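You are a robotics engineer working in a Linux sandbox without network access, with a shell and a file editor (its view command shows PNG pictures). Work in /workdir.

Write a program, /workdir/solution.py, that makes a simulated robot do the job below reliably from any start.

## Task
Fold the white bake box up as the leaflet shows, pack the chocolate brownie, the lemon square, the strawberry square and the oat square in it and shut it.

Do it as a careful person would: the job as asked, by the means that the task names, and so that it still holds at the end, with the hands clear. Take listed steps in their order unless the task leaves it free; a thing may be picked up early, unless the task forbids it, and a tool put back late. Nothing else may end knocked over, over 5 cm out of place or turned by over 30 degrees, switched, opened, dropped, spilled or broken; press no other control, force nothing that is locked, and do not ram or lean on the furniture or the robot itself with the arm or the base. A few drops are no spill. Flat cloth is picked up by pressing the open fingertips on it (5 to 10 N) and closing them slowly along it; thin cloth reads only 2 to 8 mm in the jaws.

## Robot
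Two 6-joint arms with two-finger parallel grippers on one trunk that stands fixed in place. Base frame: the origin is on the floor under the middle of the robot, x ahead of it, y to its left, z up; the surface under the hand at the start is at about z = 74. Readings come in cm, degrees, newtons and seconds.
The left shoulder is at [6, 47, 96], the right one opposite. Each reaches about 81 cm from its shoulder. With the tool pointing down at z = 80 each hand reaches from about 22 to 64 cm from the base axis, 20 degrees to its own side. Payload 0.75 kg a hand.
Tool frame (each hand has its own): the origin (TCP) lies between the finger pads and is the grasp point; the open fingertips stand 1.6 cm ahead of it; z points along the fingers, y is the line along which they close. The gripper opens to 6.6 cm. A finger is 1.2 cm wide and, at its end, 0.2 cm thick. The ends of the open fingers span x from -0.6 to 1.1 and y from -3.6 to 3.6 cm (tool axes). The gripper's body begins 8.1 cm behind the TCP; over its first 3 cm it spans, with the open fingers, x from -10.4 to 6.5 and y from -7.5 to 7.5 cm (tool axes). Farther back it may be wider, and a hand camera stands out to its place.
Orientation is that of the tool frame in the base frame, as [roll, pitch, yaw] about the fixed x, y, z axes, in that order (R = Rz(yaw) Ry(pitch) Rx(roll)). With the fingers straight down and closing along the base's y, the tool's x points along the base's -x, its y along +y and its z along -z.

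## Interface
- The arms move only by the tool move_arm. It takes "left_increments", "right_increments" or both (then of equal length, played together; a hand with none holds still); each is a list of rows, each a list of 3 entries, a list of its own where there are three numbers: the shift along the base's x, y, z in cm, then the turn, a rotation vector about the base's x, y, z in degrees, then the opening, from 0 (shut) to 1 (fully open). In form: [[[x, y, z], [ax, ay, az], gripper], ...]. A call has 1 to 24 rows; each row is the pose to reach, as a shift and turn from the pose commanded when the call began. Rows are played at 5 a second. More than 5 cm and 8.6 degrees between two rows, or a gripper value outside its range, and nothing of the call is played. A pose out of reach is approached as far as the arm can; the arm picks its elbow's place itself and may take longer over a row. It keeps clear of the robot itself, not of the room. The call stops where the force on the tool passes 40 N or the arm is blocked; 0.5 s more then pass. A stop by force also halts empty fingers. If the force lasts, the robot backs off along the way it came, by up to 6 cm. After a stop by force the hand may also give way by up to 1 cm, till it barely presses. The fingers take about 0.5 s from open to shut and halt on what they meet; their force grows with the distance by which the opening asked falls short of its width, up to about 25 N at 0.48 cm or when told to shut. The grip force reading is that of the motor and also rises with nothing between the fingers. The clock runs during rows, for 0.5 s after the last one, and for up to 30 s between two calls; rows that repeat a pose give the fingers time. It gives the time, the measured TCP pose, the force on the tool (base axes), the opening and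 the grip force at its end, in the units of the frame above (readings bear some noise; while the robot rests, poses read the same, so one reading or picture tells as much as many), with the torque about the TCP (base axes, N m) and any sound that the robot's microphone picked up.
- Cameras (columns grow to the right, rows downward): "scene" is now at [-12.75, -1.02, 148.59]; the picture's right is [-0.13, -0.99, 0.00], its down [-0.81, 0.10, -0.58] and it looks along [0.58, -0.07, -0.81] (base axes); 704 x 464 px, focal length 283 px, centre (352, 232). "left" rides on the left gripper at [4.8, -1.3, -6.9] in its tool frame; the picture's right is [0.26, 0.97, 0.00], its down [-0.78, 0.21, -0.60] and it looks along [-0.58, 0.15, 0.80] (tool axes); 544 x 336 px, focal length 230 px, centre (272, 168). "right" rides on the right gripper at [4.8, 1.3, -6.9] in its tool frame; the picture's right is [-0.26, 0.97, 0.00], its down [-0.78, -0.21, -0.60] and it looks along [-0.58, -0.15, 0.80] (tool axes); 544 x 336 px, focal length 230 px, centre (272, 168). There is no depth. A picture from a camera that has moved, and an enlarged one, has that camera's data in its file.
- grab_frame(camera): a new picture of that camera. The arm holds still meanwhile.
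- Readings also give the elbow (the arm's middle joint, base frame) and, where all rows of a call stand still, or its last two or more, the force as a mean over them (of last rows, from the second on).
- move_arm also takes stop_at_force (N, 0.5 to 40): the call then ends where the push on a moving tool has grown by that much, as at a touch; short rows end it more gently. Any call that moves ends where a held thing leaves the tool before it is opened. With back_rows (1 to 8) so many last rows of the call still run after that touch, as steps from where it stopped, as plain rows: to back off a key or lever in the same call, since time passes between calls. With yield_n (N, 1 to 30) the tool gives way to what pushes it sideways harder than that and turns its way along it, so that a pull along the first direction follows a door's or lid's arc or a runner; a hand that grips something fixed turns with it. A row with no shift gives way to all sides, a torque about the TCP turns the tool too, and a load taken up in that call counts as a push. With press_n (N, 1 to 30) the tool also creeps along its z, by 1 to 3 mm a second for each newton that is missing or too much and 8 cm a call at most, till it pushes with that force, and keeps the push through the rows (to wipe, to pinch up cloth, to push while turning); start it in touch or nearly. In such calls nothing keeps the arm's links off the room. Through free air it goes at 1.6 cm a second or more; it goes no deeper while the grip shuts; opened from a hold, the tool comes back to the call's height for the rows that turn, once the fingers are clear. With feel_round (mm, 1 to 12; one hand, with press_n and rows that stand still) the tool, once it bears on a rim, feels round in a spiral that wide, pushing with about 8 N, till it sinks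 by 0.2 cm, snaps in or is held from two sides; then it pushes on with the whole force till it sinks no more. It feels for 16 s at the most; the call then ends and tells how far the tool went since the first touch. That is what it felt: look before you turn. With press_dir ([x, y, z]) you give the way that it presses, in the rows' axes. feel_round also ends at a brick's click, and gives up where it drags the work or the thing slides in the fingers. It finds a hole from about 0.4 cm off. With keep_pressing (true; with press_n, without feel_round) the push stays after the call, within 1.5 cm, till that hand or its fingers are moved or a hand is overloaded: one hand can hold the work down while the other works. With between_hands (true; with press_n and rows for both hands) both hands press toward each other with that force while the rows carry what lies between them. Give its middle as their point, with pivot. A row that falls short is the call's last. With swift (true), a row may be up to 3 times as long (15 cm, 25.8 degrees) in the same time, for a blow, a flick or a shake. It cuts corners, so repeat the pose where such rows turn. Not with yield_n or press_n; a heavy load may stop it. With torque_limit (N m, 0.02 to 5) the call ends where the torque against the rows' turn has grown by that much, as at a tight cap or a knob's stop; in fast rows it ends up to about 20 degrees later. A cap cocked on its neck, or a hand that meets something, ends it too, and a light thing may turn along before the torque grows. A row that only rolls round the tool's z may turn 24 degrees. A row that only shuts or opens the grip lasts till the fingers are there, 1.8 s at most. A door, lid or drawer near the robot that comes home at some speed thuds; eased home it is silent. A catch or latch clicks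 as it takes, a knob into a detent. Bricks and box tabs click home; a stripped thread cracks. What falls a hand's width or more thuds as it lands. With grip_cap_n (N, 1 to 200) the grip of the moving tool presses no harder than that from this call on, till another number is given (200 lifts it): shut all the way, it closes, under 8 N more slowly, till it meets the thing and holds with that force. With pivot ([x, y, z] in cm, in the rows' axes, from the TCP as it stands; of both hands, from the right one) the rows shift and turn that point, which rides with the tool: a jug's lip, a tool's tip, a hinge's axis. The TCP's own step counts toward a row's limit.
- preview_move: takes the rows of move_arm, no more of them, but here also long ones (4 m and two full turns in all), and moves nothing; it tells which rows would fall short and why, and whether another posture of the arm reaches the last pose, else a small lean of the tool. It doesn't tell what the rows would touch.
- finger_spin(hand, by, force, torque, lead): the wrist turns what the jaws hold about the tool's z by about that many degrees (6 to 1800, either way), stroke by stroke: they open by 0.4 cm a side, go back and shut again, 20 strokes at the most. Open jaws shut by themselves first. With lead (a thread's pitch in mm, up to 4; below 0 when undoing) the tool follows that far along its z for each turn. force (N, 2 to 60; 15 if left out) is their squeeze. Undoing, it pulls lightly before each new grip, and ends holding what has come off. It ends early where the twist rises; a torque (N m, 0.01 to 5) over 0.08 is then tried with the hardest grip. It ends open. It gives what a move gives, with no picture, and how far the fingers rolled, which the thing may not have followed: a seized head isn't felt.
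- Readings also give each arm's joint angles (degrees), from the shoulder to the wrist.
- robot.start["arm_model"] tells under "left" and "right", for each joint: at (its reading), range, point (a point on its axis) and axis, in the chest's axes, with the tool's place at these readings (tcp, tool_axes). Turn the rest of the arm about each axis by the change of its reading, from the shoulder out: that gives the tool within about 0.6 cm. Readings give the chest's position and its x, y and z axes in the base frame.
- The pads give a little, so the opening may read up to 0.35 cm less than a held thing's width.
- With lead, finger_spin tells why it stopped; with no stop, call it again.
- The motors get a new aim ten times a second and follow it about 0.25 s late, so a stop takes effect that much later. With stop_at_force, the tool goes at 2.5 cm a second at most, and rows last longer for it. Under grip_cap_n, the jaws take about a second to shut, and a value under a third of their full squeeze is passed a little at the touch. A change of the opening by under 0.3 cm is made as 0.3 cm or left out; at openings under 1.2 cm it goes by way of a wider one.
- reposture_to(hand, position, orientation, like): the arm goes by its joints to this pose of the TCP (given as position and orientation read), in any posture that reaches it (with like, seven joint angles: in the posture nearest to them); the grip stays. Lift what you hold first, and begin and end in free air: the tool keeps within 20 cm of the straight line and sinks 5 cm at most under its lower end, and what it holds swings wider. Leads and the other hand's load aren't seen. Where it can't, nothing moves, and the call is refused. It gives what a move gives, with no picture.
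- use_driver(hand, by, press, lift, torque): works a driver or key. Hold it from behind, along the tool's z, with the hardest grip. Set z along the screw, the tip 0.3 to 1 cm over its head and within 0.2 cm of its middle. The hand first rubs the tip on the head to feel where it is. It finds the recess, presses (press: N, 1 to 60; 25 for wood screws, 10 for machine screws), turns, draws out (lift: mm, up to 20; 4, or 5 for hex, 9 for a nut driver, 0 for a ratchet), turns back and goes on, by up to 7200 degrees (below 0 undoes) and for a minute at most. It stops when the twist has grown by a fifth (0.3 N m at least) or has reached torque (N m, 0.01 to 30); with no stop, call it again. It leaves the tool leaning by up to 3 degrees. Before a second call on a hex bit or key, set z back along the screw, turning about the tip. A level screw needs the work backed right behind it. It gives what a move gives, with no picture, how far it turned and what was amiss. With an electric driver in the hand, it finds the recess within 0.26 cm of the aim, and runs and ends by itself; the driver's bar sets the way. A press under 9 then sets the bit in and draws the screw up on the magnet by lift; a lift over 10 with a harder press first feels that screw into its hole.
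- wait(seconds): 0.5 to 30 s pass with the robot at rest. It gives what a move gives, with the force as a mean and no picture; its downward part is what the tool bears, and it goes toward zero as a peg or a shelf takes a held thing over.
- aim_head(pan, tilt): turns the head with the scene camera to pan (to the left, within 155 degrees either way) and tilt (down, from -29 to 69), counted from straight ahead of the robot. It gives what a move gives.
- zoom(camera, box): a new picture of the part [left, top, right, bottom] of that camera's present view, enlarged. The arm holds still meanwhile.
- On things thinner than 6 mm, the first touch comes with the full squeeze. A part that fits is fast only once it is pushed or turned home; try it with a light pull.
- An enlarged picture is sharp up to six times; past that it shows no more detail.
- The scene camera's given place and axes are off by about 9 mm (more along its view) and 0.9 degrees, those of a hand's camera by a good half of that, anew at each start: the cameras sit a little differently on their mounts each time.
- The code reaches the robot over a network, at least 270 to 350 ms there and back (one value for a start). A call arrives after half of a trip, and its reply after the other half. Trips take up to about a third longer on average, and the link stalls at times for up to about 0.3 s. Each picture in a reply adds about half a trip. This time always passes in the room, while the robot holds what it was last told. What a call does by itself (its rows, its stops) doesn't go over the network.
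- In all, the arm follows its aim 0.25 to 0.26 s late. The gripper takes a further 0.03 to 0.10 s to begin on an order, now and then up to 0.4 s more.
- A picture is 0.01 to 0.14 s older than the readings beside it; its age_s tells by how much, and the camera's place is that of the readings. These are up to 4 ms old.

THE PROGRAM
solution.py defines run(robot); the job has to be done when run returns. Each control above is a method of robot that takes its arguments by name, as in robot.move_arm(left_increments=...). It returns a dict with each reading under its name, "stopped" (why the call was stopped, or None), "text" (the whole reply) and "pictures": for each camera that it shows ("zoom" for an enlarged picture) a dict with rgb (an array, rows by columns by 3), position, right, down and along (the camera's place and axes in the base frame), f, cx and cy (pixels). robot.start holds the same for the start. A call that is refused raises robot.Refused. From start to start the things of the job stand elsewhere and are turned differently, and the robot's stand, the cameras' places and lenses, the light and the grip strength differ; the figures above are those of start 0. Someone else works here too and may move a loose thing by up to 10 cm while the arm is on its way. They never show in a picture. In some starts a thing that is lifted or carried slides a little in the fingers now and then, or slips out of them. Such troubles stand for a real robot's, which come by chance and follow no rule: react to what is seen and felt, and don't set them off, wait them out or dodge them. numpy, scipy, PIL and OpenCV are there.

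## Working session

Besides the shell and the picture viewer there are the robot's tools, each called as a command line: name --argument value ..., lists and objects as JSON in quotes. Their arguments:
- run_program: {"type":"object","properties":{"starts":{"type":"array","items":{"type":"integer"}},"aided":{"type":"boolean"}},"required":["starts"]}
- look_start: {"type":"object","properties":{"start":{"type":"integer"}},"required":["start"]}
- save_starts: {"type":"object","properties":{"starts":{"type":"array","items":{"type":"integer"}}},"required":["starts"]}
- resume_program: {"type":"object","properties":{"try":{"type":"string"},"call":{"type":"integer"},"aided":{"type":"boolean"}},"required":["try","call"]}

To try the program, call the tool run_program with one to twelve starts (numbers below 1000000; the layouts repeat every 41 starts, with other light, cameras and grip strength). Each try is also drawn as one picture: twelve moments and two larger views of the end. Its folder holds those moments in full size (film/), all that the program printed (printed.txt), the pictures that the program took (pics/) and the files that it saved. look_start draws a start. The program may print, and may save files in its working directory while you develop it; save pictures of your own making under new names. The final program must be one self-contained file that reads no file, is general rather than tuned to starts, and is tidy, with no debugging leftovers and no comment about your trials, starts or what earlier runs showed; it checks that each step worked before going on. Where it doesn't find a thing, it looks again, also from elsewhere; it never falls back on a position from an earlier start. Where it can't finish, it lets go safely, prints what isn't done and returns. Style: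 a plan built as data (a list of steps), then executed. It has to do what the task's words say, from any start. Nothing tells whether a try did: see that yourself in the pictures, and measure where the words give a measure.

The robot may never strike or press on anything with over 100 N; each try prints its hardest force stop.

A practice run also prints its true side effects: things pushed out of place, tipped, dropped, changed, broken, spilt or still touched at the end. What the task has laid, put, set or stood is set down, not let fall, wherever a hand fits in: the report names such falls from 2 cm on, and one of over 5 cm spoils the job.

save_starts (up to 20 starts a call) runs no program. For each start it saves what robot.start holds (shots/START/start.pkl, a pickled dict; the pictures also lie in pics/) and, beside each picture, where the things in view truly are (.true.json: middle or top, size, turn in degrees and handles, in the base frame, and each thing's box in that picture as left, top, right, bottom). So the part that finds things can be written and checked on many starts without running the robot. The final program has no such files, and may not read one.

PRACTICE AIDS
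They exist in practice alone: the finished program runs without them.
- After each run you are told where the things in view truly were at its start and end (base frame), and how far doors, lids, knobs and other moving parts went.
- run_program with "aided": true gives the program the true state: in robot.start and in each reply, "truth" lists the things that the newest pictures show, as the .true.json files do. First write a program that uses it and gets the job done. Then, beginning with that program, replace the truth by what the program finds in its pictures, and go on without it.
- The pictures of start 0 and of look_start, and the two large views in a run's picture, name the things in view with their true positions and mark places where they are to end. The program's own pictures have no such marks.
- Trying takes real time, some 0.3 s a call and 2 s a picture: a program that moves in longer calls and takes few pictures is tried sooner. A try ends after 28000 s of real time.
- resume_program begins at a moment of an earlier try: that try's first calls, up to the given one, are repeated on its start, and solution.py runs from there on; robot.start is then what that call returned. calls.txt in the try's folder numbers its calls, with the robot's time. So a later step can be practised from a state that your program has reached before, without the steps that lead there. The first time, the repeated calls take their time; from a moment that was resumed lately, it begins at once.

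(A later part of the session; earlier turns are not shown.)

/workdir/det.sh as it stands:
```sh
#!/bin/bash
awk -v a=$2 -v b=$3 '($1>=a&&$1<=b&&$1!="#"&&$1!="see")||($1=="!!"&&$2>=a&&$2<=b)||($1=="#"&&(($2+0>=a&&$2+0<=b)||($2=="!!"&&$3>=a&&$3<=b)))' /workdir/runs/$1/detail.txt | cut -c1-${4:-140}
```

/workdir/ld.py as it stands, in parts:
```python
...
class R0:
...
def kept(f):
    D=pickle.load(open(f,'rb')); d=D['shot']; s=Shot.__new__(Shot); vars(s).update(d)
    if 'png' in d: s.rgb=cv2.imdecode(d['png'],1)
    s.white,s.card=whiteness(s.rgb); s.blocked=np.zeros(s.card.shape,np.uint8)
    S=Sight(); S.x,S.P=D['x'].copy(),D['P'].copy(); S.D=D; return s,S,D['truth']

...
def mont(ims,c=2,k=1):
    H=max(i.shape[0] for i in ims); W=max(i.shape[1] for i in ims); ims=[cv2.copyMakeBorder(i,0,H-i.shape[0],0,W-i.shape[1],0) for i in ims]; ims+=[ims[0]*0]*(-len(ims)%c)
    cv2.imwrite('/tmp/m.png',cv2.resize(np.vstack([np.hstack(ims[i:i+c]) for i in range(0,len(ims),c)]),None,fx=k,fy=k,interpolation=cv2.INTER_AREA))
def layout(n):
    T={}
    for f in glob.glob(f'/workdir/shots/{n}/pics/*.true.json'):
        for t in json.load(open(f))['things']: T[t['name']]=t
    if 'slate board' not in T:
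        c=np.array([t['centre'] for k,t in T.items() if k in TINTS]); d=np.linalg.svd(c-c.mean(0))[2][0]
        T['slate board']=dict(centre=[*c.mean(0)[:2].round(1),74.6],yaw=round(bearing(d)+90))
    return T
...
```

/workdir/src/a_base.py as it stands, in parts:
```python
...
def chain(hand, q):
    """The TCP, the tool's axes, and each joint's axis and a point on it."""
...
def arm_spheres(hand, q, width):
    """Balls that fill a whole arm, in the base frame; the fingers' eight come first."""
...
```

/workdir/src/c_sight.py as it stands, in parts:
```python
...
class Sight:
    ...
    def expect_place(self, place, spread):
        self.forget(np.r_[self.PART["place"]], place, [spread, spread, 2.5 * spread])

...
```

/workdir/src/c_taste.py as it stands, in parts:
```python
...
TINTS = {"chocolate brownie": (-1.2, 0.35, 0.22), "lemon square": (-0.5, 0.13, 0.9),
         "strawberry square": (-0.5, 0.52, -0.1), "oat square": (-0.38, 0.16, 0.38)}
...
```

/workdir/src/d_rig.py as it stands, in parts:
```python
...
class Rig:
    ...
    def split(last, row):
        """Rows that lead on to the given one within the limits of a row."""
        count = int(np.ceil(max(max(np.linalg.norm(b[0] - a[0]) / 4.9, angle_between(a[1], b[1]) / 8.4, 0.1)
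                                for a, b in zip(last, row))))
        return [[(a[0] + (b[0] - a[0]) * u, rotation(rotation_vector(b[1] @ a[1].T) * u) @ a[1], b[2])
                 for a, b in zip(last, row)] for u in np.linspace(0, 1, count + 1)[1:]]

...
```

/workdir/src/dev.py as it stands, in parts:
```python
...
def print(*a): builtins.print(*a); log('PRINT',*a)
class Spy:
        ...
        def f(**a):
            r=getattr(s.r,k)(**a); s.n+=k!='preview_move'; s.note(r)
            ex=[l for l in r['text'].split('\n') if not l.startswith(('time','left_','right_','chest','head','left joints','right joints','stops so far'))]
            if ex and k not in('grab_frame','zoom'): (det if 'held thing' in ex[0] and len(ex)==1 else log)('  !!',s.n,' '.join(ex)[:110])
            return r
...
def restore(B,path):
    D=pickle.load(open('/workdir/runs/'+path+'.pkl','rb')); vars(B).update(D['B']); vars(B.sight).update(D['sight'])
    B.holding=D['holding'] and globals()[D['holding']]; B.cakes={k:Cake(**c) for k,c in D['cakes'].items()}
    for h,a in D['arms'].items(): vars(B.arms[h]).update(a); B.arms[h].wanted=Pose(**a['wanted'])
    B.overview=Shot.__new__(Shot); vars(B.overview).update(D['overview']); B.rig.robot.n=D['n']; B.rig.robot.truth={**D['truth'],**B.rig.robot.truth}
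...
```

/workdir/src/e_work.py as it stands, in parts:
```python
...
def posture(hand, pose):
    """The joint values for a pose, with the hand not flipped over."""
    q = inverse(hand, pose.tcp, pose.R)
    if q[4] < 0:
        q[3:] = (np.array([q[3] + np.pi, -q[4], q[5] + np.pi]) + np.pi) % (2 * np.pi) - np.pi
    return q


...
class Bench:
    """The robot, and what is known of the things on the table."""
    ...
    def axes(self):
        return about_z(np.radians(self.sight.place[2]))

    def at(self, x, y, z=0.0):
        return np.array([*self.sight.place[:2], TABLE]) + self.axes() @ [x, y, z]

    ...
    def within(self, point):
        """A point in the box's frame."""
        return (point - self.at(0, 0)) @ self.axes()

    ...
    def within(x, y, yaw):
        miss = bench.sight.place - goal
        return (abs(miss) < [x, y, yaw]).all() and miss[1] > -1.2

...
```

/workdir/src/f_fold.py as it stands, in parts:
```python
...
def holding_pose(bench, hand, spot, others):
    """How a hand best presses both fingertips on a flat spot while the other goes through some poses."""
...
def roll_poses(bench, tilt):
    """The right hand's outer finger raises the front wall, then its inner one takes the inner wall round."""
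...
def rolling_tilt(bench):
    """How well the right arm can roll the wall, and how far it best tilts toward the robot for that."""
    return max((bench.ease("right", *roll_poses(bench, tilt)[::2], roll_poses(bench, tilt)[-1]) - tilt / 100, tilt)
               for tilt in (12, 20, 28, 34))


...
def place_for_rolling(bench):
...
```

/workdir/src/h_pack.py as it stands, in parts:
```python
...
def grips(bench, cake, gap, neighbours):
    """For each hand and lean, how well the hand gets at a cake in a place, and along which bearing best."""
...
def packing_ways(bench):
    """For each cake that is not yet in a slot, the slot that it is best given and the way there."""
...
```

```bash
cd /workdir; cat > t20.py <<'E'
from ld import *
import sys
def load(run,k):
    B=Bench(R0(4)); B.rig.robot.truth={}; restore(B,'%s/ck/%02d'%(run,k)); return B
if __name__=='__main__':
  for run in ['089_start16','089_start12','089_start8','089_start3','089_start1','089_start14','088_start18','088_start0','087_start4']:
    B=load(run,14); pl=place_for_rolling(B); B.sight.expect_place(pl,.1)
    tilt=rolling_tilt(B)[1]; poses=roll_poses(B,tilt); hp=holding_pose(B,'left',B.at(0,1),poses[:1]+poses[6:])
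    d=[]
    for p in poses[8:]:
        a,b=arm_spheres('left',posture('left',hp),6.6),arm_spheres('right',posture('right',p),p.opening)
        D=np.linalg.norm(a[:,None,:3]-b[:,:3],axis=2)-a[:,None,3]-b[:,3]; d.append('%.1f%s'%(D.min(),np.unravel_index(D.argmin(),D.shape)) if p is poses[11] else '%.1f'%D.min())
    q=posture('left',hp); _,_,axes,points=chain('left',q); J=np.vstack([np.cross(axes,(hp.tcp-points)/100).T,axes.T])
    print(run,pl,'tilt',tilt,'z',hp.R[:,2],'x',hp.R[:,0],'q',np.degrees(q).round(),'sv %.3f'%np.linalg.svd(J)[1][-1],*d)
E
python3 t20.py 2>&1 | sed 's/np.int64//g'
```

```text
089_start16 [35.  14.5 10. ] tilt 12 z [-0.   -0.42 -0.91] x [-0.   -0.91  0.42] q [ 38.  30. 117.  50.  26.  83.] sv 0.099 3.9 3.8 3.8 4.0((20), (7)) 4.1 3.8 2.7 1.7
089_start12 [35.  14.5 10. ] tilt 12 z [-0.   -0.42 -0.91] x [-0.   -0.91  0.42] q [ 38.  30. 117.  50.  26.  83.] sv 0.099 3.9 3.8 3.8 4.0((20), (7)) 4.1 3.8 2.7 1.7
089_start8 [35.  14.5 10. ] tilt 12 z [ 0.07 -0.25 -0.97] x [ 0.25 -0.93  0.26] q [ 43.  29. 114.  19.  25. 132.] sv 0.138 2.8 2.7 2.7 2.9((20), (7)) 3.0 3.0 2.3 1.5
089_start3 [37. 17.  0.] tilt 20 z [-0.   -0.42 -0.91] x [-0.   -0.91  0.42] q [ 32.  30. 117.  49.  28.  80.] sv 0.109 4.5 4.4 4.6 4.7((20), (7)) 4.9 4.9 3.9 3.0
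089_start1 [31.  14.5 10. ] tilt 12 z [-0.   -0.42 -0.91] x [-0.   -0.91  0.42] q [ 42.  26. 124.  58.  22.  78.] sv 0.076 3.9 3.8 3.8 4.0((20), (7)) 4.1 3.8 2.7 1.7
089_start14 [33.   16.75 20.  ] tilt 20 z [ 0.07 -0.25 -0.97] x [ 0.25 -0.93  0.26] q [ 43.  26. 122.  22.  21. 129.] sv 0.115 2.8 2.8 2.9 3.0((20), (7)) 3.3 3.3 3.0 2.3
088_start18 [35.  14.5 10. ] tilt 12 z [ 0.07 -0.25 -0.97] x [ 0.25 -0.93  0.26] q [ 43.  29. 114.  19.  25. 132.] sv 0.138 2.8 2.7 2.7 2.9((20), (7)) 3.0 3.0 2.3 1.5
088_start0 [35.  14.5 10. ] tilt 12 z [-0.   -0.42 -0.91] x [-0.   -0.91  0.42] q [ 38.  30. 117.  50.  26.  83.] sv 0.099 3.9 3.8 3.8 4.0((20), (7)) 4.1 3.8 2.7 1.7
087_start4 [35.  14.5 10. ] tilt 12 z [ 0.07 -0.25 -0.97] x [ 0.25 -0.93  0.26] q [ 43.  29. 114.  19.  25. 132.] sv 0.138 2.8 2.7 2.7 2.9((20), (7)) 3.0 3.0 2.3 1.5
```

```bash
cd /workdir; sed -n '/== 20/,$p' runs/089_start8/log.txt | cut -c1-210 | head -14; echo; sed -n '/== 20/,$p' runs/089_start12/log.txt | cut -c1-210 | head -40
```

```text
== 20 pack the cakes call 734 t1873
PRINT pack the cakes: a cake is not where it was
  746 see 0.92  box 0.4,0.0,-0.1
  cakes lem 56.5,-23.6,30 f0.74 (0.5,-0.3) str 52.4,-16.3,36 f0.50 (0.6,-0.3) oat 47.2,-10.2,32 f0.71 (0.6,-0.1) cho 58.6,35.5,86 f0.70 (3.7,-65.7) slate [ 54.  -19.5  34. ] edge 22.0
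  785 see 0.92  box 0.4,-0.0,-0.1
  cakes cho 58.0,33.9,86 f0.46 (4.3,-64.1) lem 3.3,-2.7,0 f0.75 (0.5,-0.1) str 52.4,-16.3,36 f0.49 (0.6,-0.3) oat 47.2,-10.2,32 f0.70 (0.6,-0.1) slate [ 54.  -19.5  34. ] edge 22.0
PRINT pack the cakes: a cake is not where it was
  798 see 0.92  box 0.4,-0.0,-0.1
  cakes cho 58.0,33.9,86 f0.46 (4.3,-64.1) lem 3.2,-2.7,-1 f0.73 (0.5,-0.1) str 52.4,-16.3,36 f0.49 (0.6,-0.3) oat 47.2,-10.2,32 f0.70 (0.6,-0.1) slate [ 54.  -19.5  34. ] edge 22.0
PRINT pack the cakes: a cake is not where it was
  811 see 0.92  box 0.4,-0.0,-0.1
  cakes cho 58.1,33.9,86 f0.45 (4.2,-64.1) lem 3.3,-2.7,0 f0.73 (0.5,-0.1) str 52.4,-16.3,36 f0.49 (0.6,-0.3) oat 47.2,-10.2,32 f0.70 (0.6,-0.1) slate [ 54.  -19.5  34. ] edge 22.0
PRINT pack the cakes: a cake is not where it was
  824 see 0.92  box 0.4,-0.0,-0.2

== 20 pack the cakes call 850 t2071
  879 see 0.97  box 0.2,0.5,1.0
  cakes cho -3.4,3.0,2 f0.98 (0.4,0.4) lem 49.4,-20.5,10 f0.84 (0.8,0.6) str 57.4,-19.2,13 f0.55 (0.9,0.8) oat 65.4,-16.3,14 f0.63 (0.6,0.8) slate [ 53.5 -19.5 104. ] edge 22.5
  910 see 0.97  box 0.2,0.5,1.0
  cakes cho -3.4,3.0,2 f0.96 (0.4,0.4) lem 3.2,-3.3,1 f0.76 (0.4,0.4) str 57.4,-19.2,13 f0.57 (0.9,0.8) oat 65.4,-16.3,14 f0.63 (0.6,0.8) slate [ 53.5 -19.5 104. ] edge 22.5
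PRINT pack the cakes: a cake is not where it was
  928 see 0.97  box 0.2,0.5,1.0
  cakes cho -3.4,3.0,2 f0.98 (0.4,0.4) lem 3.2,-3.3,1 f0.75 (0.4,0.4) str 50.5,-19.9,12 f0.55 (0.8,0.7) oat 65.3,-16.3,14 f0.64 (0.7,0.8) slate [ 53.5 -19.5 104. ] edge 22.5
  956 see 0.97  box 0.2,0.5,1.0
  cakes cho -3.4,3.0,2 f0.95 (0.4,0.4) lem 3.2,-3.3,1 f0.74 (0.4,0.4) str -3.4,-3.0,2 f0.76 (0.5,0.3) oat 65.3,-16.3,14 f0.64 (0.7,0.8) slate [ 53.5 -19.5 104. ] edge 22.5
PRINT pack the cakes: the grip missed a cake
  974 see 0.97  box 0.2,0.5,1.0
  cakes cho -3.4,3.0,2 f0.96 (0.4,0.4) lem 3.2,-3.3,1 f0.74 (0.4,0.4) str -3.4,-3.0,2 f0.76 (0.5,0.3) oat 65.3,-16.2,14 f0.58 (0.7,0.8) slate [ 53.5 -19.5 104. ] edge 22.5
PRINT pack the cakes: the grip missed a cake
  993 see 0.97  box 0.2,0.5,1.0
  cakes cho -3.4,3.0,2 f0.96 (0.4,0.4) lem 3.2,-3.3,1 f0.74 (0.4,0.4) str -3.4,-3.0,2 f0.76 (0.5,0.3) oat 65.5,-16.1,11 f0.58 (0.6,0.8) slate [ 53.5 -19.5 104. ] edge 22.5
PRINT pack the cakes: the grip missed a cake
  1012 see 0.97  box 0.2,0.5,1.0
  cakes cho -3.4,3.0,2 f0.97 (0.4,0.4) lem 3.2,-3.3,1 f0.74 (0.4,0.4) str -3.4,-3.0,2 f0.76 (0.5,0.3) oat 65.4,-15.6,10 f0.44 (0.6,0.4) slate [ 53.5 -19.5 104. ] edge 22.5
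PRINT pack the cakes: a cake is not where it was
  1026 see 0.97  box 0.2,0.5,1.0
  cakes cho -3.4,3.0,2 f0.95 (0.4,0.4) lem 3.2,-3.3,1 f0.74 (0.4,0.4) str -3.4,-3.0,2 f0.76 (0.5,0.3) oat 65.3,-15.6,10 f0.44 (0.7,0.4) slate [ 53.5 -19.5 104. ] edge 22.5
PRINT pack the cakes: the grip missed a cake
  1050 see 0.97  box 0.2,0.5,1.0
  cakes cho -3.4,3.0,2 f0.98 (0.4,0.4) lem 3.2,-3.3,1 f0.74 (0.4,0.4) str -3.4,-3.0,2 f0.76 (0.5,0.3) oat 65.4,-15.4,8 f0.46 (0.7,0.4) slate [ 53.5 -19.5 104. ] edge 22.5
PRINT pack the cakes: a cake is not where it was
  1067 see 0.97  box 0.2,0.5,1.0
  cakes cho -3.4,3.0,2 f0.96 (0.4,0.4) lem 3.2,-3.3,1 f0.74 (0.4,0.4) str -3.4,-3.0,2 f0.76 (0.5,0.3) oat 65.4,-15.4,8 f0.46 (0.7,0.4) slate [ 53.5 -19.5 104. ] edge 22.5
PRINT pack the cakes: the grip missed a cake
  1091 see 0.97  box 0.2,0.5,1.0
  cakes cho -3.4,3.0,2 f0.97 (0.4,0.4) lem 3.2,-3.3,1 f0.74 (0.4,0.4) str -3.4,-3.0,2 f0.75 (0.5,0.3) oat 65.4,-14.8,8 f0.45 (0.6,0.5) slate [ 53.5 -19.5 104. ] edge 22.5
PRINT pack the cakes: a cake is not where it was
  1104 see 0.97  box 0.2,0.5,1.0
  cakes cho -3.4,3.0,2 f0.96 (0.4,0.4) lem 3.2,-3.3,1 f0.74 (0.4,0.4) str -3.4,-3.0,2 f0.76 (0.5,0.3) oat 65.3,-14.8,8 f0.45 (0.7,0.5) slate [ 53.5 -19.5 104. ] edge 22.5
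PRINT pack the cakes: a cake is not where it was
  1117 see 0.97  box 0.2,0.5,1.0
  cakes cho -3.4,3.0,2 f0.98 (0.4,0.4) lem 3.2,-3.3,1 f0.74 (0.4,0.4) str -3.4,-3.0,2 f0.75 (0.5,0.3) oat 65.4,-14.8,6 f0.45 (0.6,0.5) slate [ 53.5 -19.5 104. ] edge 22.5
PRINT pack the cakes: a cake is not where it was
  1130 see 0.97  box 0.2,0.5,1.0
  cakes cho -3.4,3.0,2 f0.95 (0.4,0.4) lem 3.2,-3.3,1 f0.74 (0.4,0.4) str -3.4,-3.0,2 f0.76 (0.5,0.3) oat 65.3,-14.8,8 f0.45 (0.7,0.5) slate [ 53.5 -19.5 104. ] edge 22.5
```

```bash
cd /workdir; grep -A2 "== 1 " runs/089_start8/log.txt | cut -c1-220; ./det.sh 089_start12 911 925 150; echo; ./det.sh 089_start12 962 972 150; ls runs/089_start12/pics | awk -F_ '$1>=905 && $1<=975' | grep png | tr '\n' ' '; ls runs/089_start8/keep | grep -E "^07[3-9]"
```

```text
== 1 find the cakes call 65 t119
  cakes cho 22.0,16.0,80 f0.48 (40.3,-46.2) lem 56.4,-23.6,31 f0.74 (0.6,-0.3) str 52.4,-16.4,37 f0.50 (0.6,-0.2) oat 47.2,-10.2,32 f0.70 (0.6,-0.1) slate [ 54.  -19.5  34. ] edge 22.0
  75 see 0.97  box 0.5,-0.0,-0.5
918 travel R 24.6,-24.0,8.5 e -0.1,-0.1,-0.2 w6.58 g0 F-0,-1,1 box 0.2,0.5,1.0 
920 take_cake R 25.2,-24.1,4.0 e 0.0,-0.2,-0.1 w6.58 g0 F2,-0,1 box 0.2,0.5,1.0 
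921 home_in R 25.1,-24.0,3.7 e 0.0,-0.1,-0.3 w6.58 g0 F-10,-6,-0 box 0.2,0.5,1.0 
922 home_in R 25.0,-23.9,3.7 e -0.1,-0.0,-0.4 w6.58 g0 F5,4,-2 box 0.2,0.5,1.0 
923 home_in R 25.2,-23.9,4.5 e 0.1,-0.0,0.4 w6.58 g0 F7,2,-2 box 0.2,0.5,1.0 
925 withdraw R 25.1,-23.8,11.5 e 0.0,0.1,0.4 w6.58 g0 F-2,-1,-2 box 0.2,0.5,1.0 

964 travel R 33.1,-21.2,8.1 e -0.1,0.0,-0.8 w6.60 g0 F3,2,1 box 0.2,0.5,1.0 
966 take_cake R 33.1,-21.4,4.5 e -0.0,0.0,0.2 w6.60 g0 F2,2,2 box 0.2,0.5,1.0 
968 take_cake R 33.1,-21.3,2.2 e 0.0,0.0,0.2 w6.60 g0 F-7,-3,2 box 0.2,0.5,1.0 
969 take_cake R 33.3,-21.3,2.2 e 0.2,0.1,0.3 w5.78 g0 F-2,-0,1 box 0.2,0.5,1.0 
970 take_cake R 33.5,-21.3,2.3 e 0.4,0.0,0.3 w4.06 g6 F-4,-3,3 box 0.2,0.5,1.0 
971 withdraw R 30.6,-21.9,7.9 e 0.1,-0.0,-0.4 w5.13 g0 F6,3,-2 box 0.2,0.5,1.0 
906_zoom.png 913_zoom.png 916_zoom.png 924_right.png 926_right.png 934_zoom.png 946_zoom.png 948_scene.png 949_zoom.png 950_zoom.png 951_zoom.png 952_zoom.png 956_right.png 959_right.png 968_zoom.png 0731_see.pkl
0734_see.pkl
0746_see.pkl
0760_cakes.pkl
0785_see.pkl
0791_cakes.pkl
0798_see.pkl
```

```bash
cd /workdir; ls runs/089_start12/pics | grep -E "right.png" | tail -22 | tr '\n' ' '; cat > /tmp/v.py <<'E'
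import sys; sys.path.insert(0,'/workdir')
from ld import *
P='/workdir/runs/089_start12/pics/'
fs=sorted(glob.glob(P+'*_right.png'),key=lambda f:int(f.split('/')[-1].split('_')[0]))
fs=[f for f in fs if 920<int(f.split('/')[-1].split('_')[0])<1040]; print([f[-14:] for f in fs])
ims=[cv2.imread(f) for f in fs[:2]+fs[4:6]]
s,S,T=kept('/workdir/runs/089_start8/keep/0760_cakes.pkl'); ims.append(cv2.resize(s.rgb[...,::-1],(544,359)))
ims.append(cv2.resize(s.rgb[90:250,330:570,::-1],(544,359)))
mont(ims)
E
python3 /tmp/v.py
```

```text
1032_right.png 1034_right.png 1050_right.png 1052_right.png 1069_right.png 1072_right.png 1089_right.png 1102_right.png 1106_right.png 1128_right.png 1130_right.png 1143_right.png 1148_right.png 1167_right.png 1180_right.png 1193_right.png 924_right.png 926_right.png 956_right.png 959_right.png 986_right.png 991_right.png ['/924_right.png', '/926_right.png', '/956_right.png', '/959_right.png', '/986_right.png', '/991_right.png', '1006_right.png', '1008_right.png', '1032_right.png', '1034_right.png']
```

View /tmp/m.png

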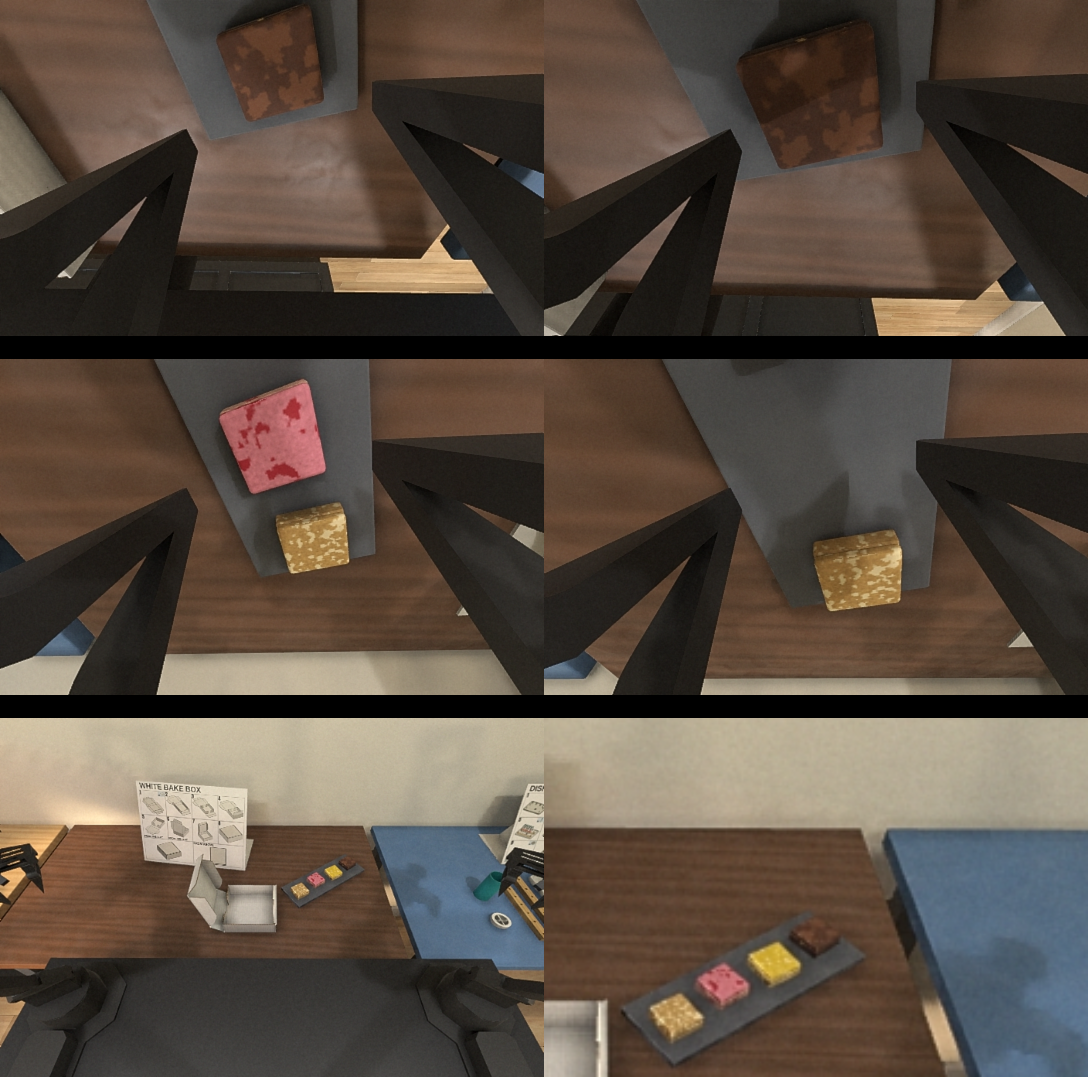

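```bash
cd /workdir; cat > /tmp/v.py <<'E'
import sys; sys.path.insert(0,'/workdir')
from t20 import *
B=load('089_start12',20); S=B.sight
P='/workdir/runs/089_start12/pics/'
ims=[]
for n,mid in ((956,(49.4,-20.5)),(959,(49.4,-20.5)),(986,(57.4,-19.2)),(991,(57.4,-19.2)),(1032,(65.4,-16.3)),(1034,(65.4,-16.3)),(1050,(65.4,-16.3)),(1052,(65.4,-16.3))):
    d=json.load(open(P+'%d_right.json'%n)); d['rgb']=cv2.imread(P+'%d_right.png'%n)[...,::-1].copy()
    if n==956: print({k:v for k,v in d.items() if k!='rgb'})
    ims.append(d['rgb'][...,::-1])
mont(ims[4:]+[cv2.imread(P+'1006_right.png'),cv2.imread(P+'1008_right.png')])
E
python3 /tmp/v.py; grep -E "take_cake" runs/089_start12/detail.txt | grep -E "w4\.|w5\.[0-4]" | head -8 | cut -c1-100;  sed -n '/class Shot/,/^class Sight/p' src/c_sight.py
```

```text
{'position': [54.4, -19.34, 91.59], 'right': [-0.0385, -0.9992, -0.0076], 'down': [-0.8317, 0.0278, 0.5546], 'along': [-0.554, 0.0277, -0.8321], 'f': 229.7, 'cx': 272.0, 'cy': 168.0, 'age_s': 0.097}
862 take_cake R 9.0,-27.9,1.5 e -0.0,-0.3,-0.1 w4.35 g3 F1,0,4 box 0.2,0.4,1.0 
863 take_cake R 9.2,-27.7,3.2 e 0.2,-0.1,0.0 w4.20 g4 F0,-2,-4 box 0.2,0.4,1.0 
896 take_cake R 17.2,-24.9,2.1 e 0.3,0.1,0.4 w4.29 g3 F1,0,0 box 0.2,0.5,1.0 
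897 take_cake R 17.0,-25.0,3.1 e 0.2,-0.0,-0.1 w4.29 g2 F-0,0,-4 box 0.2,0.5,1.0 
944 take_cake R 17.9,-24.6,1.4 e -0.1,-0.2,-0.3 w4.30 g3 F2,2,2 box 0.2,0.5,1.0 
945 take_cake R 18.0,-24.5,2.9 e 0.0,-0.2,-0.3 w4.30 g3 F-1,0,-3 box 0.2,0.5,1.0 
970 take_cake R 33.5,-21.3,2.3 e 0.4,0.0,0.3 w4.06 g6 F-4,-3,3 box 0.2,0.5,1.0 
989 take_cake R 33.3,-21.2,2.1 e 0.2,0.1,0.1 w4.11 g1 F-2,-2,0 box 0.2,0.5,1.0 
class Shot:
    """A picture, with its camera and with the arms as they stood."""

    def __init__(self, picture, hand, arms):
        self.hand, self.rgb = hand, picture["rgb"]
        self.f, self.centre = picture["f"], np.array([picture["cx"], picture["cy"]]) - 0.5
        self.R = Rotation.from_matrix(np.transpose([picture["right"], picture["down"], picture["along"]])).as_matrix()
        self.p = np.array(picture["position"], float)
        self.arms = {name: (arm.q_read, arm.width) for name, arm in arms.items()}
        self.white, self.card = whiteness(self.rgb)
        self.blocked = np.zeros(self.card.shape, np.uint8)
        if hand:
            tcp, R = forward(hand, arms[hand].q_read)
            self.R, self.p = R.T @ self.R, (self.p - tcp) @ R

    def pixels(self, seen):
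        """Where points that are given in the camera's frame lie in the picture."""
        return seen[..., :2] / np.maximum(seen[..., 2:], 0.5) * self.f + self.centre

    def rays(self, every):
        """The directions of a grid of pixels in the camera's frame."""
        v, u = np.mgrid[:self.card.shape[0]:every, :self.card.shape[1]:every] + (every - 1) / 2
        return unit(np.dstack([u - self.centre[0], v - self.centre[1], np.full(u.shape, self.f)]))

    def clear(self, uv):
        inside = (uv > 2).all(-1) & (uv < np.array(self.card.shape[::-1]) - 3).all(-1)
        return inside & (sample(self.blocked, uv) == 0)


class Sight:
```

View /tmp/m.png

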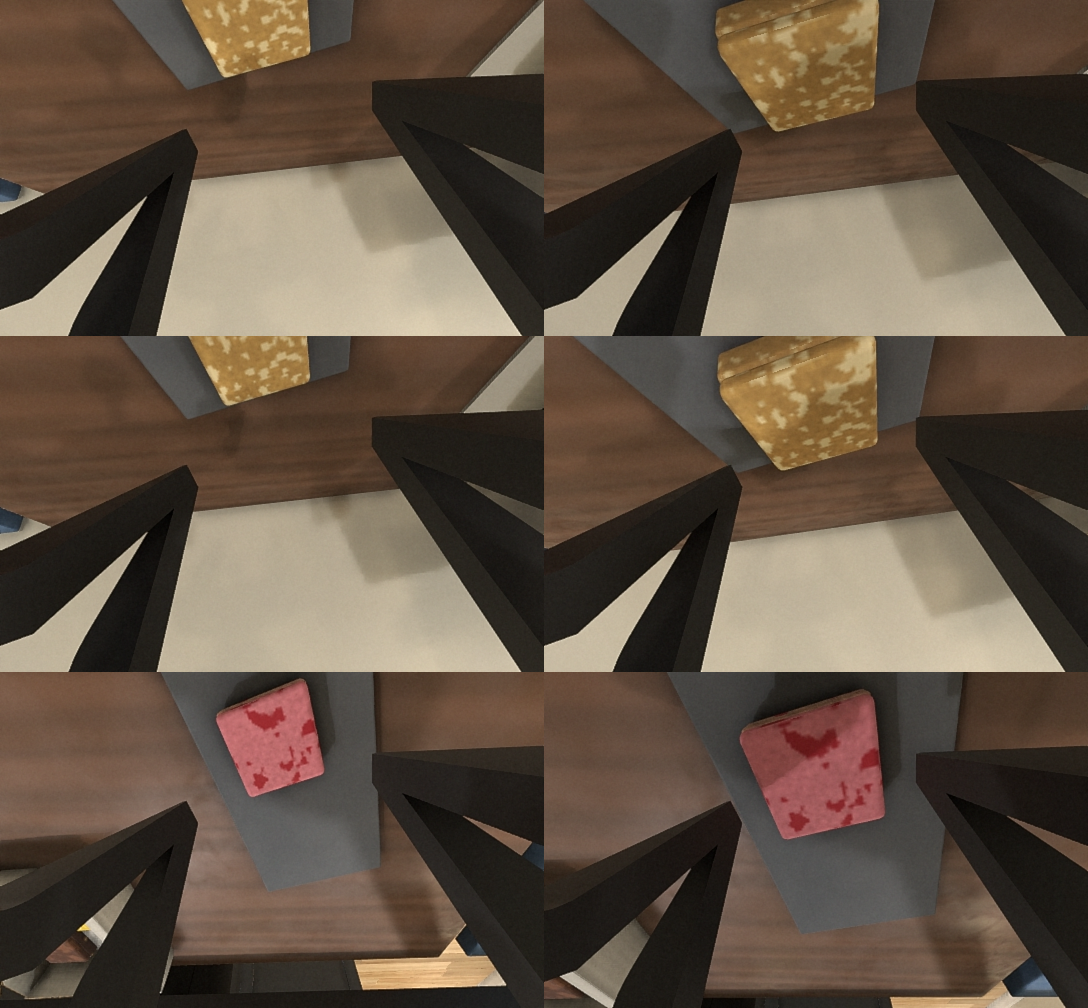

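```bash
cd /workdir; cat > /tmp/v.py <<'E'
import sys; sys.path.insert(0,'/workdir')
from ld import *
for n in (0,3,4,8,12,18):
    T=layout(n); print(n,[(k[:3],T[k].get('size')) for k in TINTS if k in T])
print(layout(12)['oat square'])
E
python3 /tmp/v.py; for r in 087_start4 088_start0 088_start18 089_start3 089_start8 089_start12; do echo $r; grep -E "take_cake|lay_cake" runs/$r/detail.txt | grep -E "w[34]\.[0-9]+" | awk '{printf "%s%s:%s%s ", substr($2,1,1), $3, $7,$8} END {print ""}'; done; cat runs/089_start12/printed.txt | tail -12 | cut -c1-300
```

```text
0 [('cho', [5.0, 5.0, 2.0]), ('lem', [5.0, 5.0, 2.0]), ('str', [5.0, 5.0, 2.0]), ('oat', [5.0, 5.0, 2.0])]
3 [('cho', [5.0, 5.0, 2.0]), ('lem', [5.0, 5.0, 2.0]), ('str', [5.0, 5.0, 2.0]), ('oat', [5.0, 5.0, 2.0])]
4 [('cho', [5.0, 5.0, 2.0]), ('lem', [5.0, 5.0, 2.0]), ('str', [5.0, 5.0, 2.0]), ('oat', [5.0, 5.0, 2.0])]
8 [('cho', [5.0, 5.0, 2.0]), ('lem', [5.0, 5.0, 2.0]), ('str', [5.0, 5.0, 2.0]), ('oat', [5.0, 5.0, 2.0])]
12 [('cho', [5.0, 5.0, 2.0]), ('lem', [5.0, 5.0, 2.0]), ('str', [5.0, 5.0, 2.0]), ('oat', [5.0, 5.0, 2.0])]
18 [('cho', [5.0, 5.0, 2.0]), ('lem', [5.0, 5.0, 2.0]), ('str', [5.0, 5.0, 2.0]), ('oat', [5.0, 5.0, 2.0])]
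{'name': 'oat square', 'centre': [66.0, -15.5, 76.2], 'size': [5.0, 5.0, 2.0], 'yaw': -76.0, 'tilt': 0, 'foot_top_z': [75.2, 77.2]}
087_start4
tR:w4.32g4 tR:w4.32g4 lR:w4.32g4 lR:w4.32g4 tL:w4.28g5 tL:w4.24g5 lL:w4.24g4 lL:w4.32g5 tR:w4.44g3 tR:w4.44g3 lR:w4.44g3 lR:w4.44g3 tR:w4.08g0 tR:w4.44g3 tR:w4.44g2 lR:w4.44g3 lR:w4.44g3 tR:w4.44g3 tR:w4.44g3 lR:w4.44g3 lR:w4.44g3 
088_start0
tR:w4.45g2 tR:w4.45g2 lR:w4.45g2 lR:w4.45g3 tR:w4.40g3 tR:w4.37g3 lR:w4.37g3 lR:w4.31g4 tR:w4.37g2 tR:w4.37g3 lR:w4.37g2 lR:w4.40g3 tL:w4.34g3 tL:w4.34g2 lL:w4.34g3 lL:w4.34g3 
088_start18
tL:w4.29g3 tL:w4.32g3 lL:w4.32g4 lL:w4.32g3 tR:w4.35g2 tR:w4.35g3 lR:w4.35g2 lR:w4.37g3 tR:w4.35g3 tR:w4.35g3 lR:w4.35g3 lR:w4.35g3 tR:w4.32g3 tR:w4.32g3 lR:w4.32g3 lR:w4.35g4 
089_start3
tL:w4.59g3 tL:w4.44g2 lL:w4.44g2 lL:w4.44g2 tL:w4.38g3 tL:w4.38g3 lL:w4.38g2 lL:w4.38g3 tL:w4.53g2 tL:w4.50g2 lL:w4.50g2 lL:w4.50g2 tR:w4.35g3 tR:w4.38g2 lR:w4.38g3 lR:w4.38g4 tL:w4.44g3 tL:w4.44g2 lL:w4.44g2 lL:w4.44g2 tR:w4.41g2 tR:w4.41g3 lR:w4.41g3 lR:w4.41g2 tL:w4.35g3 tL:w4.35g3 lL:w4.35g3 lL:w4.35g3 
089_start8
tR:w4.38g3 tR:w4.38g3 lR:w4.38g3 lR:w4.38g4 
089_start12
tR:w4.35g3 tR:w4.20g4 lR:w4.19g4 lR:w4.19g4 tR:w4.29g3 tR:w4.29g2 lR:w4.29g3 lR:w4.29g3 tR:w4.30g3 tR:w4.30g3 lR:w4.30g2 lR:w4.30g3 tR:w4.06g6 tR:w4.11g1 tR:w3.94g24 tR:w4.00g1 tR:w4.00g1 
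pack the cakes: a cake is not where it was
pack the cakes: the grip missed a cake
pack the cakes: the grip missed a cake
pack the cakes: the grip missed a cake
pack the cakes: a cake is not where it was
pack the cakes: the grip missed a cake
pack the cakes: a cake is not where it was
pack the cakes: the grip missed a cake
pack the cakes: a cake is not where it was
pack the cakes: a cake is not where it was
pack the cakes: a cake is not where it was
Stopped at 'pack the cakes': its tries are used up. Not done: pack the cakes; shut the lid; press the lid home.
```

```bash
cd /workdir; ./det.sh 089_start12 980 1092 110 | grep -v -E "^#|travel|withdraw" ; cat > /tmp/v.py <<'E'
import sys; sys.path.insert(0,'/workdir')
from t20 import *
B=load('089_start12',20); print(B.sight.place); 
for k,c in B.cakes.items(): print(k,c.middle,B.within(c.middle),c.yaw)
for c,s,w in packing_ways(B): print(c.middle,B.within(s.middle),w)
g=grips(B,B.cakes['oat square'],6.6,[]); print({k:np.round(v,1) for k,v in g.items() if v[0]>-.5})
E
python3 /tmp/v.py
```

```text
984 take_cake R 33.0,-21.3,4.4 e -0.0,-0.1,0.1 w6.58 g0 F3,2,1 box 0.2,0.5,1.0 
986 take_cake R 33.1,-21.1,2.3 e 0.1,0.1,0.4 w6.58 g0 F-8,-5,2 box 0.2,0.5,1.0 
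987 home_in R 33.2,-21.3,2.1 e 0.2,0.0,0.1 w6.58 g0 F-5,-3,1 box 0.2,0.5,1.0 
988 take_cake R 33.2,-21.2,2.1 e 0.2,0.0,0.1 w5.58 g0 F-6,-3,2 box 0.2,0.5,1.0 
989 take_cake R 33.3,-21.2,2.1 e 0.2,0.1,0.1 w4.11 g1 F-2,-2,0 box 0.2,0.5,1.0 
1003 take_cake R 33.2,-21.3,4.6 e -0.0,-0.0,0.2 w6.57 g0 F3,2,2 box 0.2,0.5,1.0 
1004 home_in R 33.2,-21.3,4.2 e -0.0,-0.0,-0.1 w6.57 g0 F-8,-4,1 box 0.2,0.5,1.0 
1006 take_cake R 33.1,-21.2,1.7 e -0.1,-0.0,-0.2 w6.57 g0 F-7,-4,2 box 0.2,0.5,1.0 
1007 take_cake R 33.2,-21.1,1.8 e 0.1,0.1,-0.2 w5.87 g0 F-3,-2,2 box 0.2,0.5,1.0 
1008 take_cake R 33.3,-21.2,1.8 e 0.1,0.1,-0.1 w3.94 g24 F-2,-2,3 box 0.2,0.5,1.0 
1036 take_cake R 33.1,-20.8,4.6 e -0.0,-0.1,0.3 w6.55 g0 F2,0,2 box 0.2,0.5,1.0 
1037 home_in R 33.0,-20.8,4.0 e -0.1,-0.1,-0.4 w6.55 g0 F-6,-4,2 box 0.2,0.5,1.0 
1038 home_in R 33.0,-20.7,4.2 e -0.1,0.0,-0.2 w6.55 g0 F-1,-0,-2 box 0.2,0.5,1.0 
1040 take_cake R 33.3,-20.6,2.3 e 0.1,0.1,0.4 w6.55 g0 F-5,-3,2 box 0.2,0.5,1.0 
1041 home_in R 33.1,-20.8,1.9 e -0.1,-0.0,-0.1 w6.55 g0 F-2,-1,2 box 0.2,0.5,1.0 
1042 take_cake R 32.9,-20.8,1.6 e -0.2,-0.1,-0.3 w5.65 g0 F-1,0,0 box 0.2,0.5,1.0 
  !! 1043 stopped in row 4 (right hand): the held thing left the tool; the commanded pose is now the measured 
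1046 take_cake R 32.9,-21.0,1.4 e -0.2,-0.3,-0.5 w4.00 g1 F-7,-5,1 box 0.2,0.5,1.0 
1062 take_cake R 33.1,-20.4,4.4 e 0.0,0.1,0.0 w6.58 g0 F-0,-2,0 box 0.2,0.5,1.0 
1077 take_cake R 33.2,-20.5,4.6 e 0.1,0.0,0.3 w6.58 g0 F2,1,2 box 0.2,0.5,1.0 
1078 home_in R 32.8,-20.6,4.0 e -0.2,-0.1,-0.4 w6.58 g0 F-6,-4,1 box 0.2,0.5,1.0 
1079 home_in R 33.2,-20.4,4.6 e 0.1,0.1,0.3 w6.58 g0 F-9,-5,2 box 0.2,0.5,1.0 
1080 home_in R 33.0,-20.5,4.0 e -0.1,-0.0,-0.3 w6.58 g0 F4,3,2 box 0.2,0.5,1.0 
1082 take_cake R 33.1,-20.5,2.1 e 0.1,0.0,0.2 w6.58 g0 F-7,-4,2 box 0.2,0.5,1.0 
1083 take_cake R 33.3,-20.4,2.1 e 0.3,0.1,0.2 w5.59 g0 F-2,0,1 box 0.2,0.5,1.0 
  !! 1084 stopped in row 5 (right hand): the held thing left the tool; the commanded pose is now the measured 
1087 take_cake R 33.4,-20.3,2.1 e 0.3,0.2,0.2 w4.00 g1 F-5,-3,1 box 0.2,0.5,1.0 
[31.8   3.77  2.01]
chocolate brownie [ 41.58 -23.28  76.2 ] [  8.83 -27.38   2.2 ] 16.5
lemon square [ 49.48 -20.52  76.2 ] [ 16.82 -24.89   2.2 ] 10.0
strawberry square [ 57.4  -19.18  76.2 ] [ 24.78 -23.83   2.2 ] 13.0
oat square [ 65.36 -16.32  76.2 ] [ 32.84 -21.25   2.2 ] 13.5
[ 41.58 -23.28  76.2 ] [-3.1  3.3  1.3] Way(merit=np.float64(0.762590247355763), hand='right', lean=-1, closing_there=np.float64(286.5), closing_here=np.float64(2.009662427582624))
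[ 49.48 -20.52  76.2 ] [ 3.1 -2.9  1.3] Way(merit=np.float64(0.8823013826002549), hand='right', lean=-1, closing_there=np.float64(280.0), closing_here=np.float64(2.009662427582624))
[ 57.4  -19.18  76.2 ] [-3.1 -2.9  1.3] Way(merit=np.float64(0.7766828261806115), hand='right', lean=-1, closing_there=np.float64(103.0), closing_here=np.float64(2.009662427582624))
[ 65.36 -16.32  76.2 ] [3.1 3.3 1.3] Way(merit=0.8966666666666667, hand='right', lean=-31, closing_there=np.float64(103.5), closing_here=np.float64(92.00966242758263))
{('right', 20): array([  0.1, 283.5]), ('right', -26): array([  0.8, 103.5]), ('right', 26): array([  1. , 283.5]), ('right', -31): array([  1. , 103.5]), ('right', 31): array([  1. , 283.5]), ('right', -36): array([  1. , 103.5]), ('right', 36): array([  0.4, 283.5]), ('right', -41): array([  0.4, 103.5])}
```

```bash
cd /workdir; sed -n '/^class Sight/,/def outline/p' src/c_sight.py
```

```text
class Sight:
    """One estimate, with its uncertainty, of the arms' and cameras' errors and of the box's place and folds.

    Each arm has six joint offsets and a turn and shift of its camera; the scene camera has a turn and shift.
    """
    PART = {"left": slice(0, 12), "right": slice(12, 24), "scene": slice(24, 30), "place": slice(30, 33),
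            "folds": slice(33, 33 + len(PANELS))}

    def __init__(self):
        self.reset()

    def reset(self):
        arm = np.r_[np.radians([1, 1, 1, 3, 2, 3]), [0.006] * 3, [0.4] * 3]
        spread = np.r_[arm, arm, [0.012] * 3, [0.8] * 3, 2, 2, 3, [0.01] * len(PANELS)]
        self.x, self.P = np.zeros(len(spread)), np.diag(spread ** 2)

    def offsets(self, hand):
        return self.x[self.PART[hand]][:6]

    @property
    def place(self):
        return self.x[self.PART["place"]].copy()

    @property
    def folds(self):
        return self.x[self.PART["folds"]].copy()

    def fold(self, name):
        return self.folds[NUMBER[name]]

    @property
    def doubtful(self):
        """Which folds are known only roughly."""
        return np.diag(self.P)[self.PART["folds"]] > 3.0 ** 2

    def forget(self, index, value, spread):
        self.x[index] = value
        self.P[index], self.P[:, index] = 0, 0
        self.P[index, index] = np.square(spread)

    def expect_place(self, place, spread):
        self.forget(np.r_[self.PART["place"]], place, [spread, spread, 2.5 * spread])

    def expect_fold(self, name, angle, spread):
        self.forget(self.PART["folds"].start + NUMBER[name], angle, spread)

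    def doubt(self, names, spread):
        for name in names:
            self.expect_fold(name, self.fold(name), spread)

    def loosen(self, place, folds):
        """Allow for at least this much change of the place and of every crease that is bent."""
        spread, least = np.sqrt(np.diag(self.P)), folds * (abs(self.folds) > 4)
        self.expect_place(self.place, max(place, spread[self.PART["place"]][0]))
        self.forget(np.r_[self.PART["folds"]], self.folds, np.maximum(least, spread[self.PART["folds"]]))

    def keep_errors(self):
        """Take the arms' and cameras' errors as known from now on."""
        index = np.arange(self.PART["place"].start)
        self.forget(index, self.x[index], np.full(len(index), 1e-5))

    @staticmethod
    def shake(shot):
        """How far a camera's turn and place stray from one shot to the next."""
        return np.array([0.002] * 3 + [0.04] * 3) * (1 if shot.hand else 0.05)

    def camera(self, shot, x=None):
        """The true axes and place of a shot's camera in the base frame."""
        x = self.x if x is None else x
        error = x[self.PART[shot.hand or "scene"]]
        if not shot.hand:
            return shot.R @ rotation(error[:3]), shot.p + shot.R @ error[3:]
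        tcp, R = forward(shot.hand, shot.arms[shot.hand][0] + error[:6])
        return R @ rotation(error[6:9]) @ shot.R, tcp + R @ (shot.p + error[9:])

    def eye(self, shot, x):
        """The same in the box's frame."""
        (R, p), place = self.camera(shot, x), x[self.PART["place"]]
        box = about_z(np.radians(place[2]))
        return box.T @ R, (p - [*place[:2], TABLE]) @ box

    def eye_slopes(self, shot, x):
        """How the camera's turn, its shift and the folds follow each entry of the estimate."""
        R, p = self.eye(shot, x)
        slopes = np.zeros((6 + len(PANELS), len(x)))
        slopes[6:, self.PART["folds"]] = np.eye(len(PANELS))
        for k in np.r_[self.PART[shot.hand or "scene"], self.PART["place"]]:
            moved, shifted = self.eye(shot, x + 1e-4 * np.eye(len(x))[k])
            slopes[:6, k] = np.r_[(R.T @ moved)[[2, 0, 1], [1, 2, 0]], shifted - p] / 1e-4
        return slopes

    def block_arms(self, shot):
        """Mark the parts of the picture that the robot covers."""
        R, p = self.camera(shot)
        rays = shot.rays(1) @ R.T
        shot.blocked[:] = (p[0] + rays[..., 0] * (PLATFORM_TOP - p[2]) / rays[..., 2] < PLATFORM_FRONT + 0.5) \
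            & (rays[..., 2] < 0) & (p[0] < PLATFORM_FRONT)
        for hand, (q, width) in shot.arms.items():
            q = q + self.offsets(hand)
            if hand == shot.hand:
                tcp, axes = forward(hand, q)
                for s in (-1, 1):
                    rings = [[(x, s * (y + width / 2), z) for x in xs for y in ys] for z, xs, ys in FINGER_HULL]
                    for a, b in zip(rings, rings[1:]):
                        seen = (np.linspace(a, b, 6).reshape(-1, 3) @ axes.T + tcp - p) @ R
                        cv2.fillConvexPoly(shot.blocked, cv2.convexHull(np.int32(shot.pixels(seen))), 1)
                continue
            balls = arm_spheres(hand, q, width)
            seen = (balls[:, :3] - p) @ R
            tangent = np.sqrt(np.maximum((seen ** 2).sum(1) - (balls[:, 3] + 0.7) ** 2, 0))
            shot.blocked |= cv2.resize(np.uint8((shot.rays(4) @ seen.T > tangent).any(2)), shot.card.shape[::-1])
        shot.blocked = cv2.dilate(shot.blocked, np.ones((11, 11), np.uint8))

    @staticmethod
    def edges(p, frames):
        """The edge points on the faces that are turned toward an eye, and the panels' axes there."""
        turns, shifts = frames[0][EDGE_PANEL], frames[1][EDGE_PANEL]
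        face = np.sign(((p - shifts) * turns[:, :, 2]).sum(1))
        return np.einsum("nij,nj->ni", turns, EDGE_POINT + np.outer(face, UP * CARD / 2)) + shifts, turns

    def outline(self, shot, R, p, folds):
```

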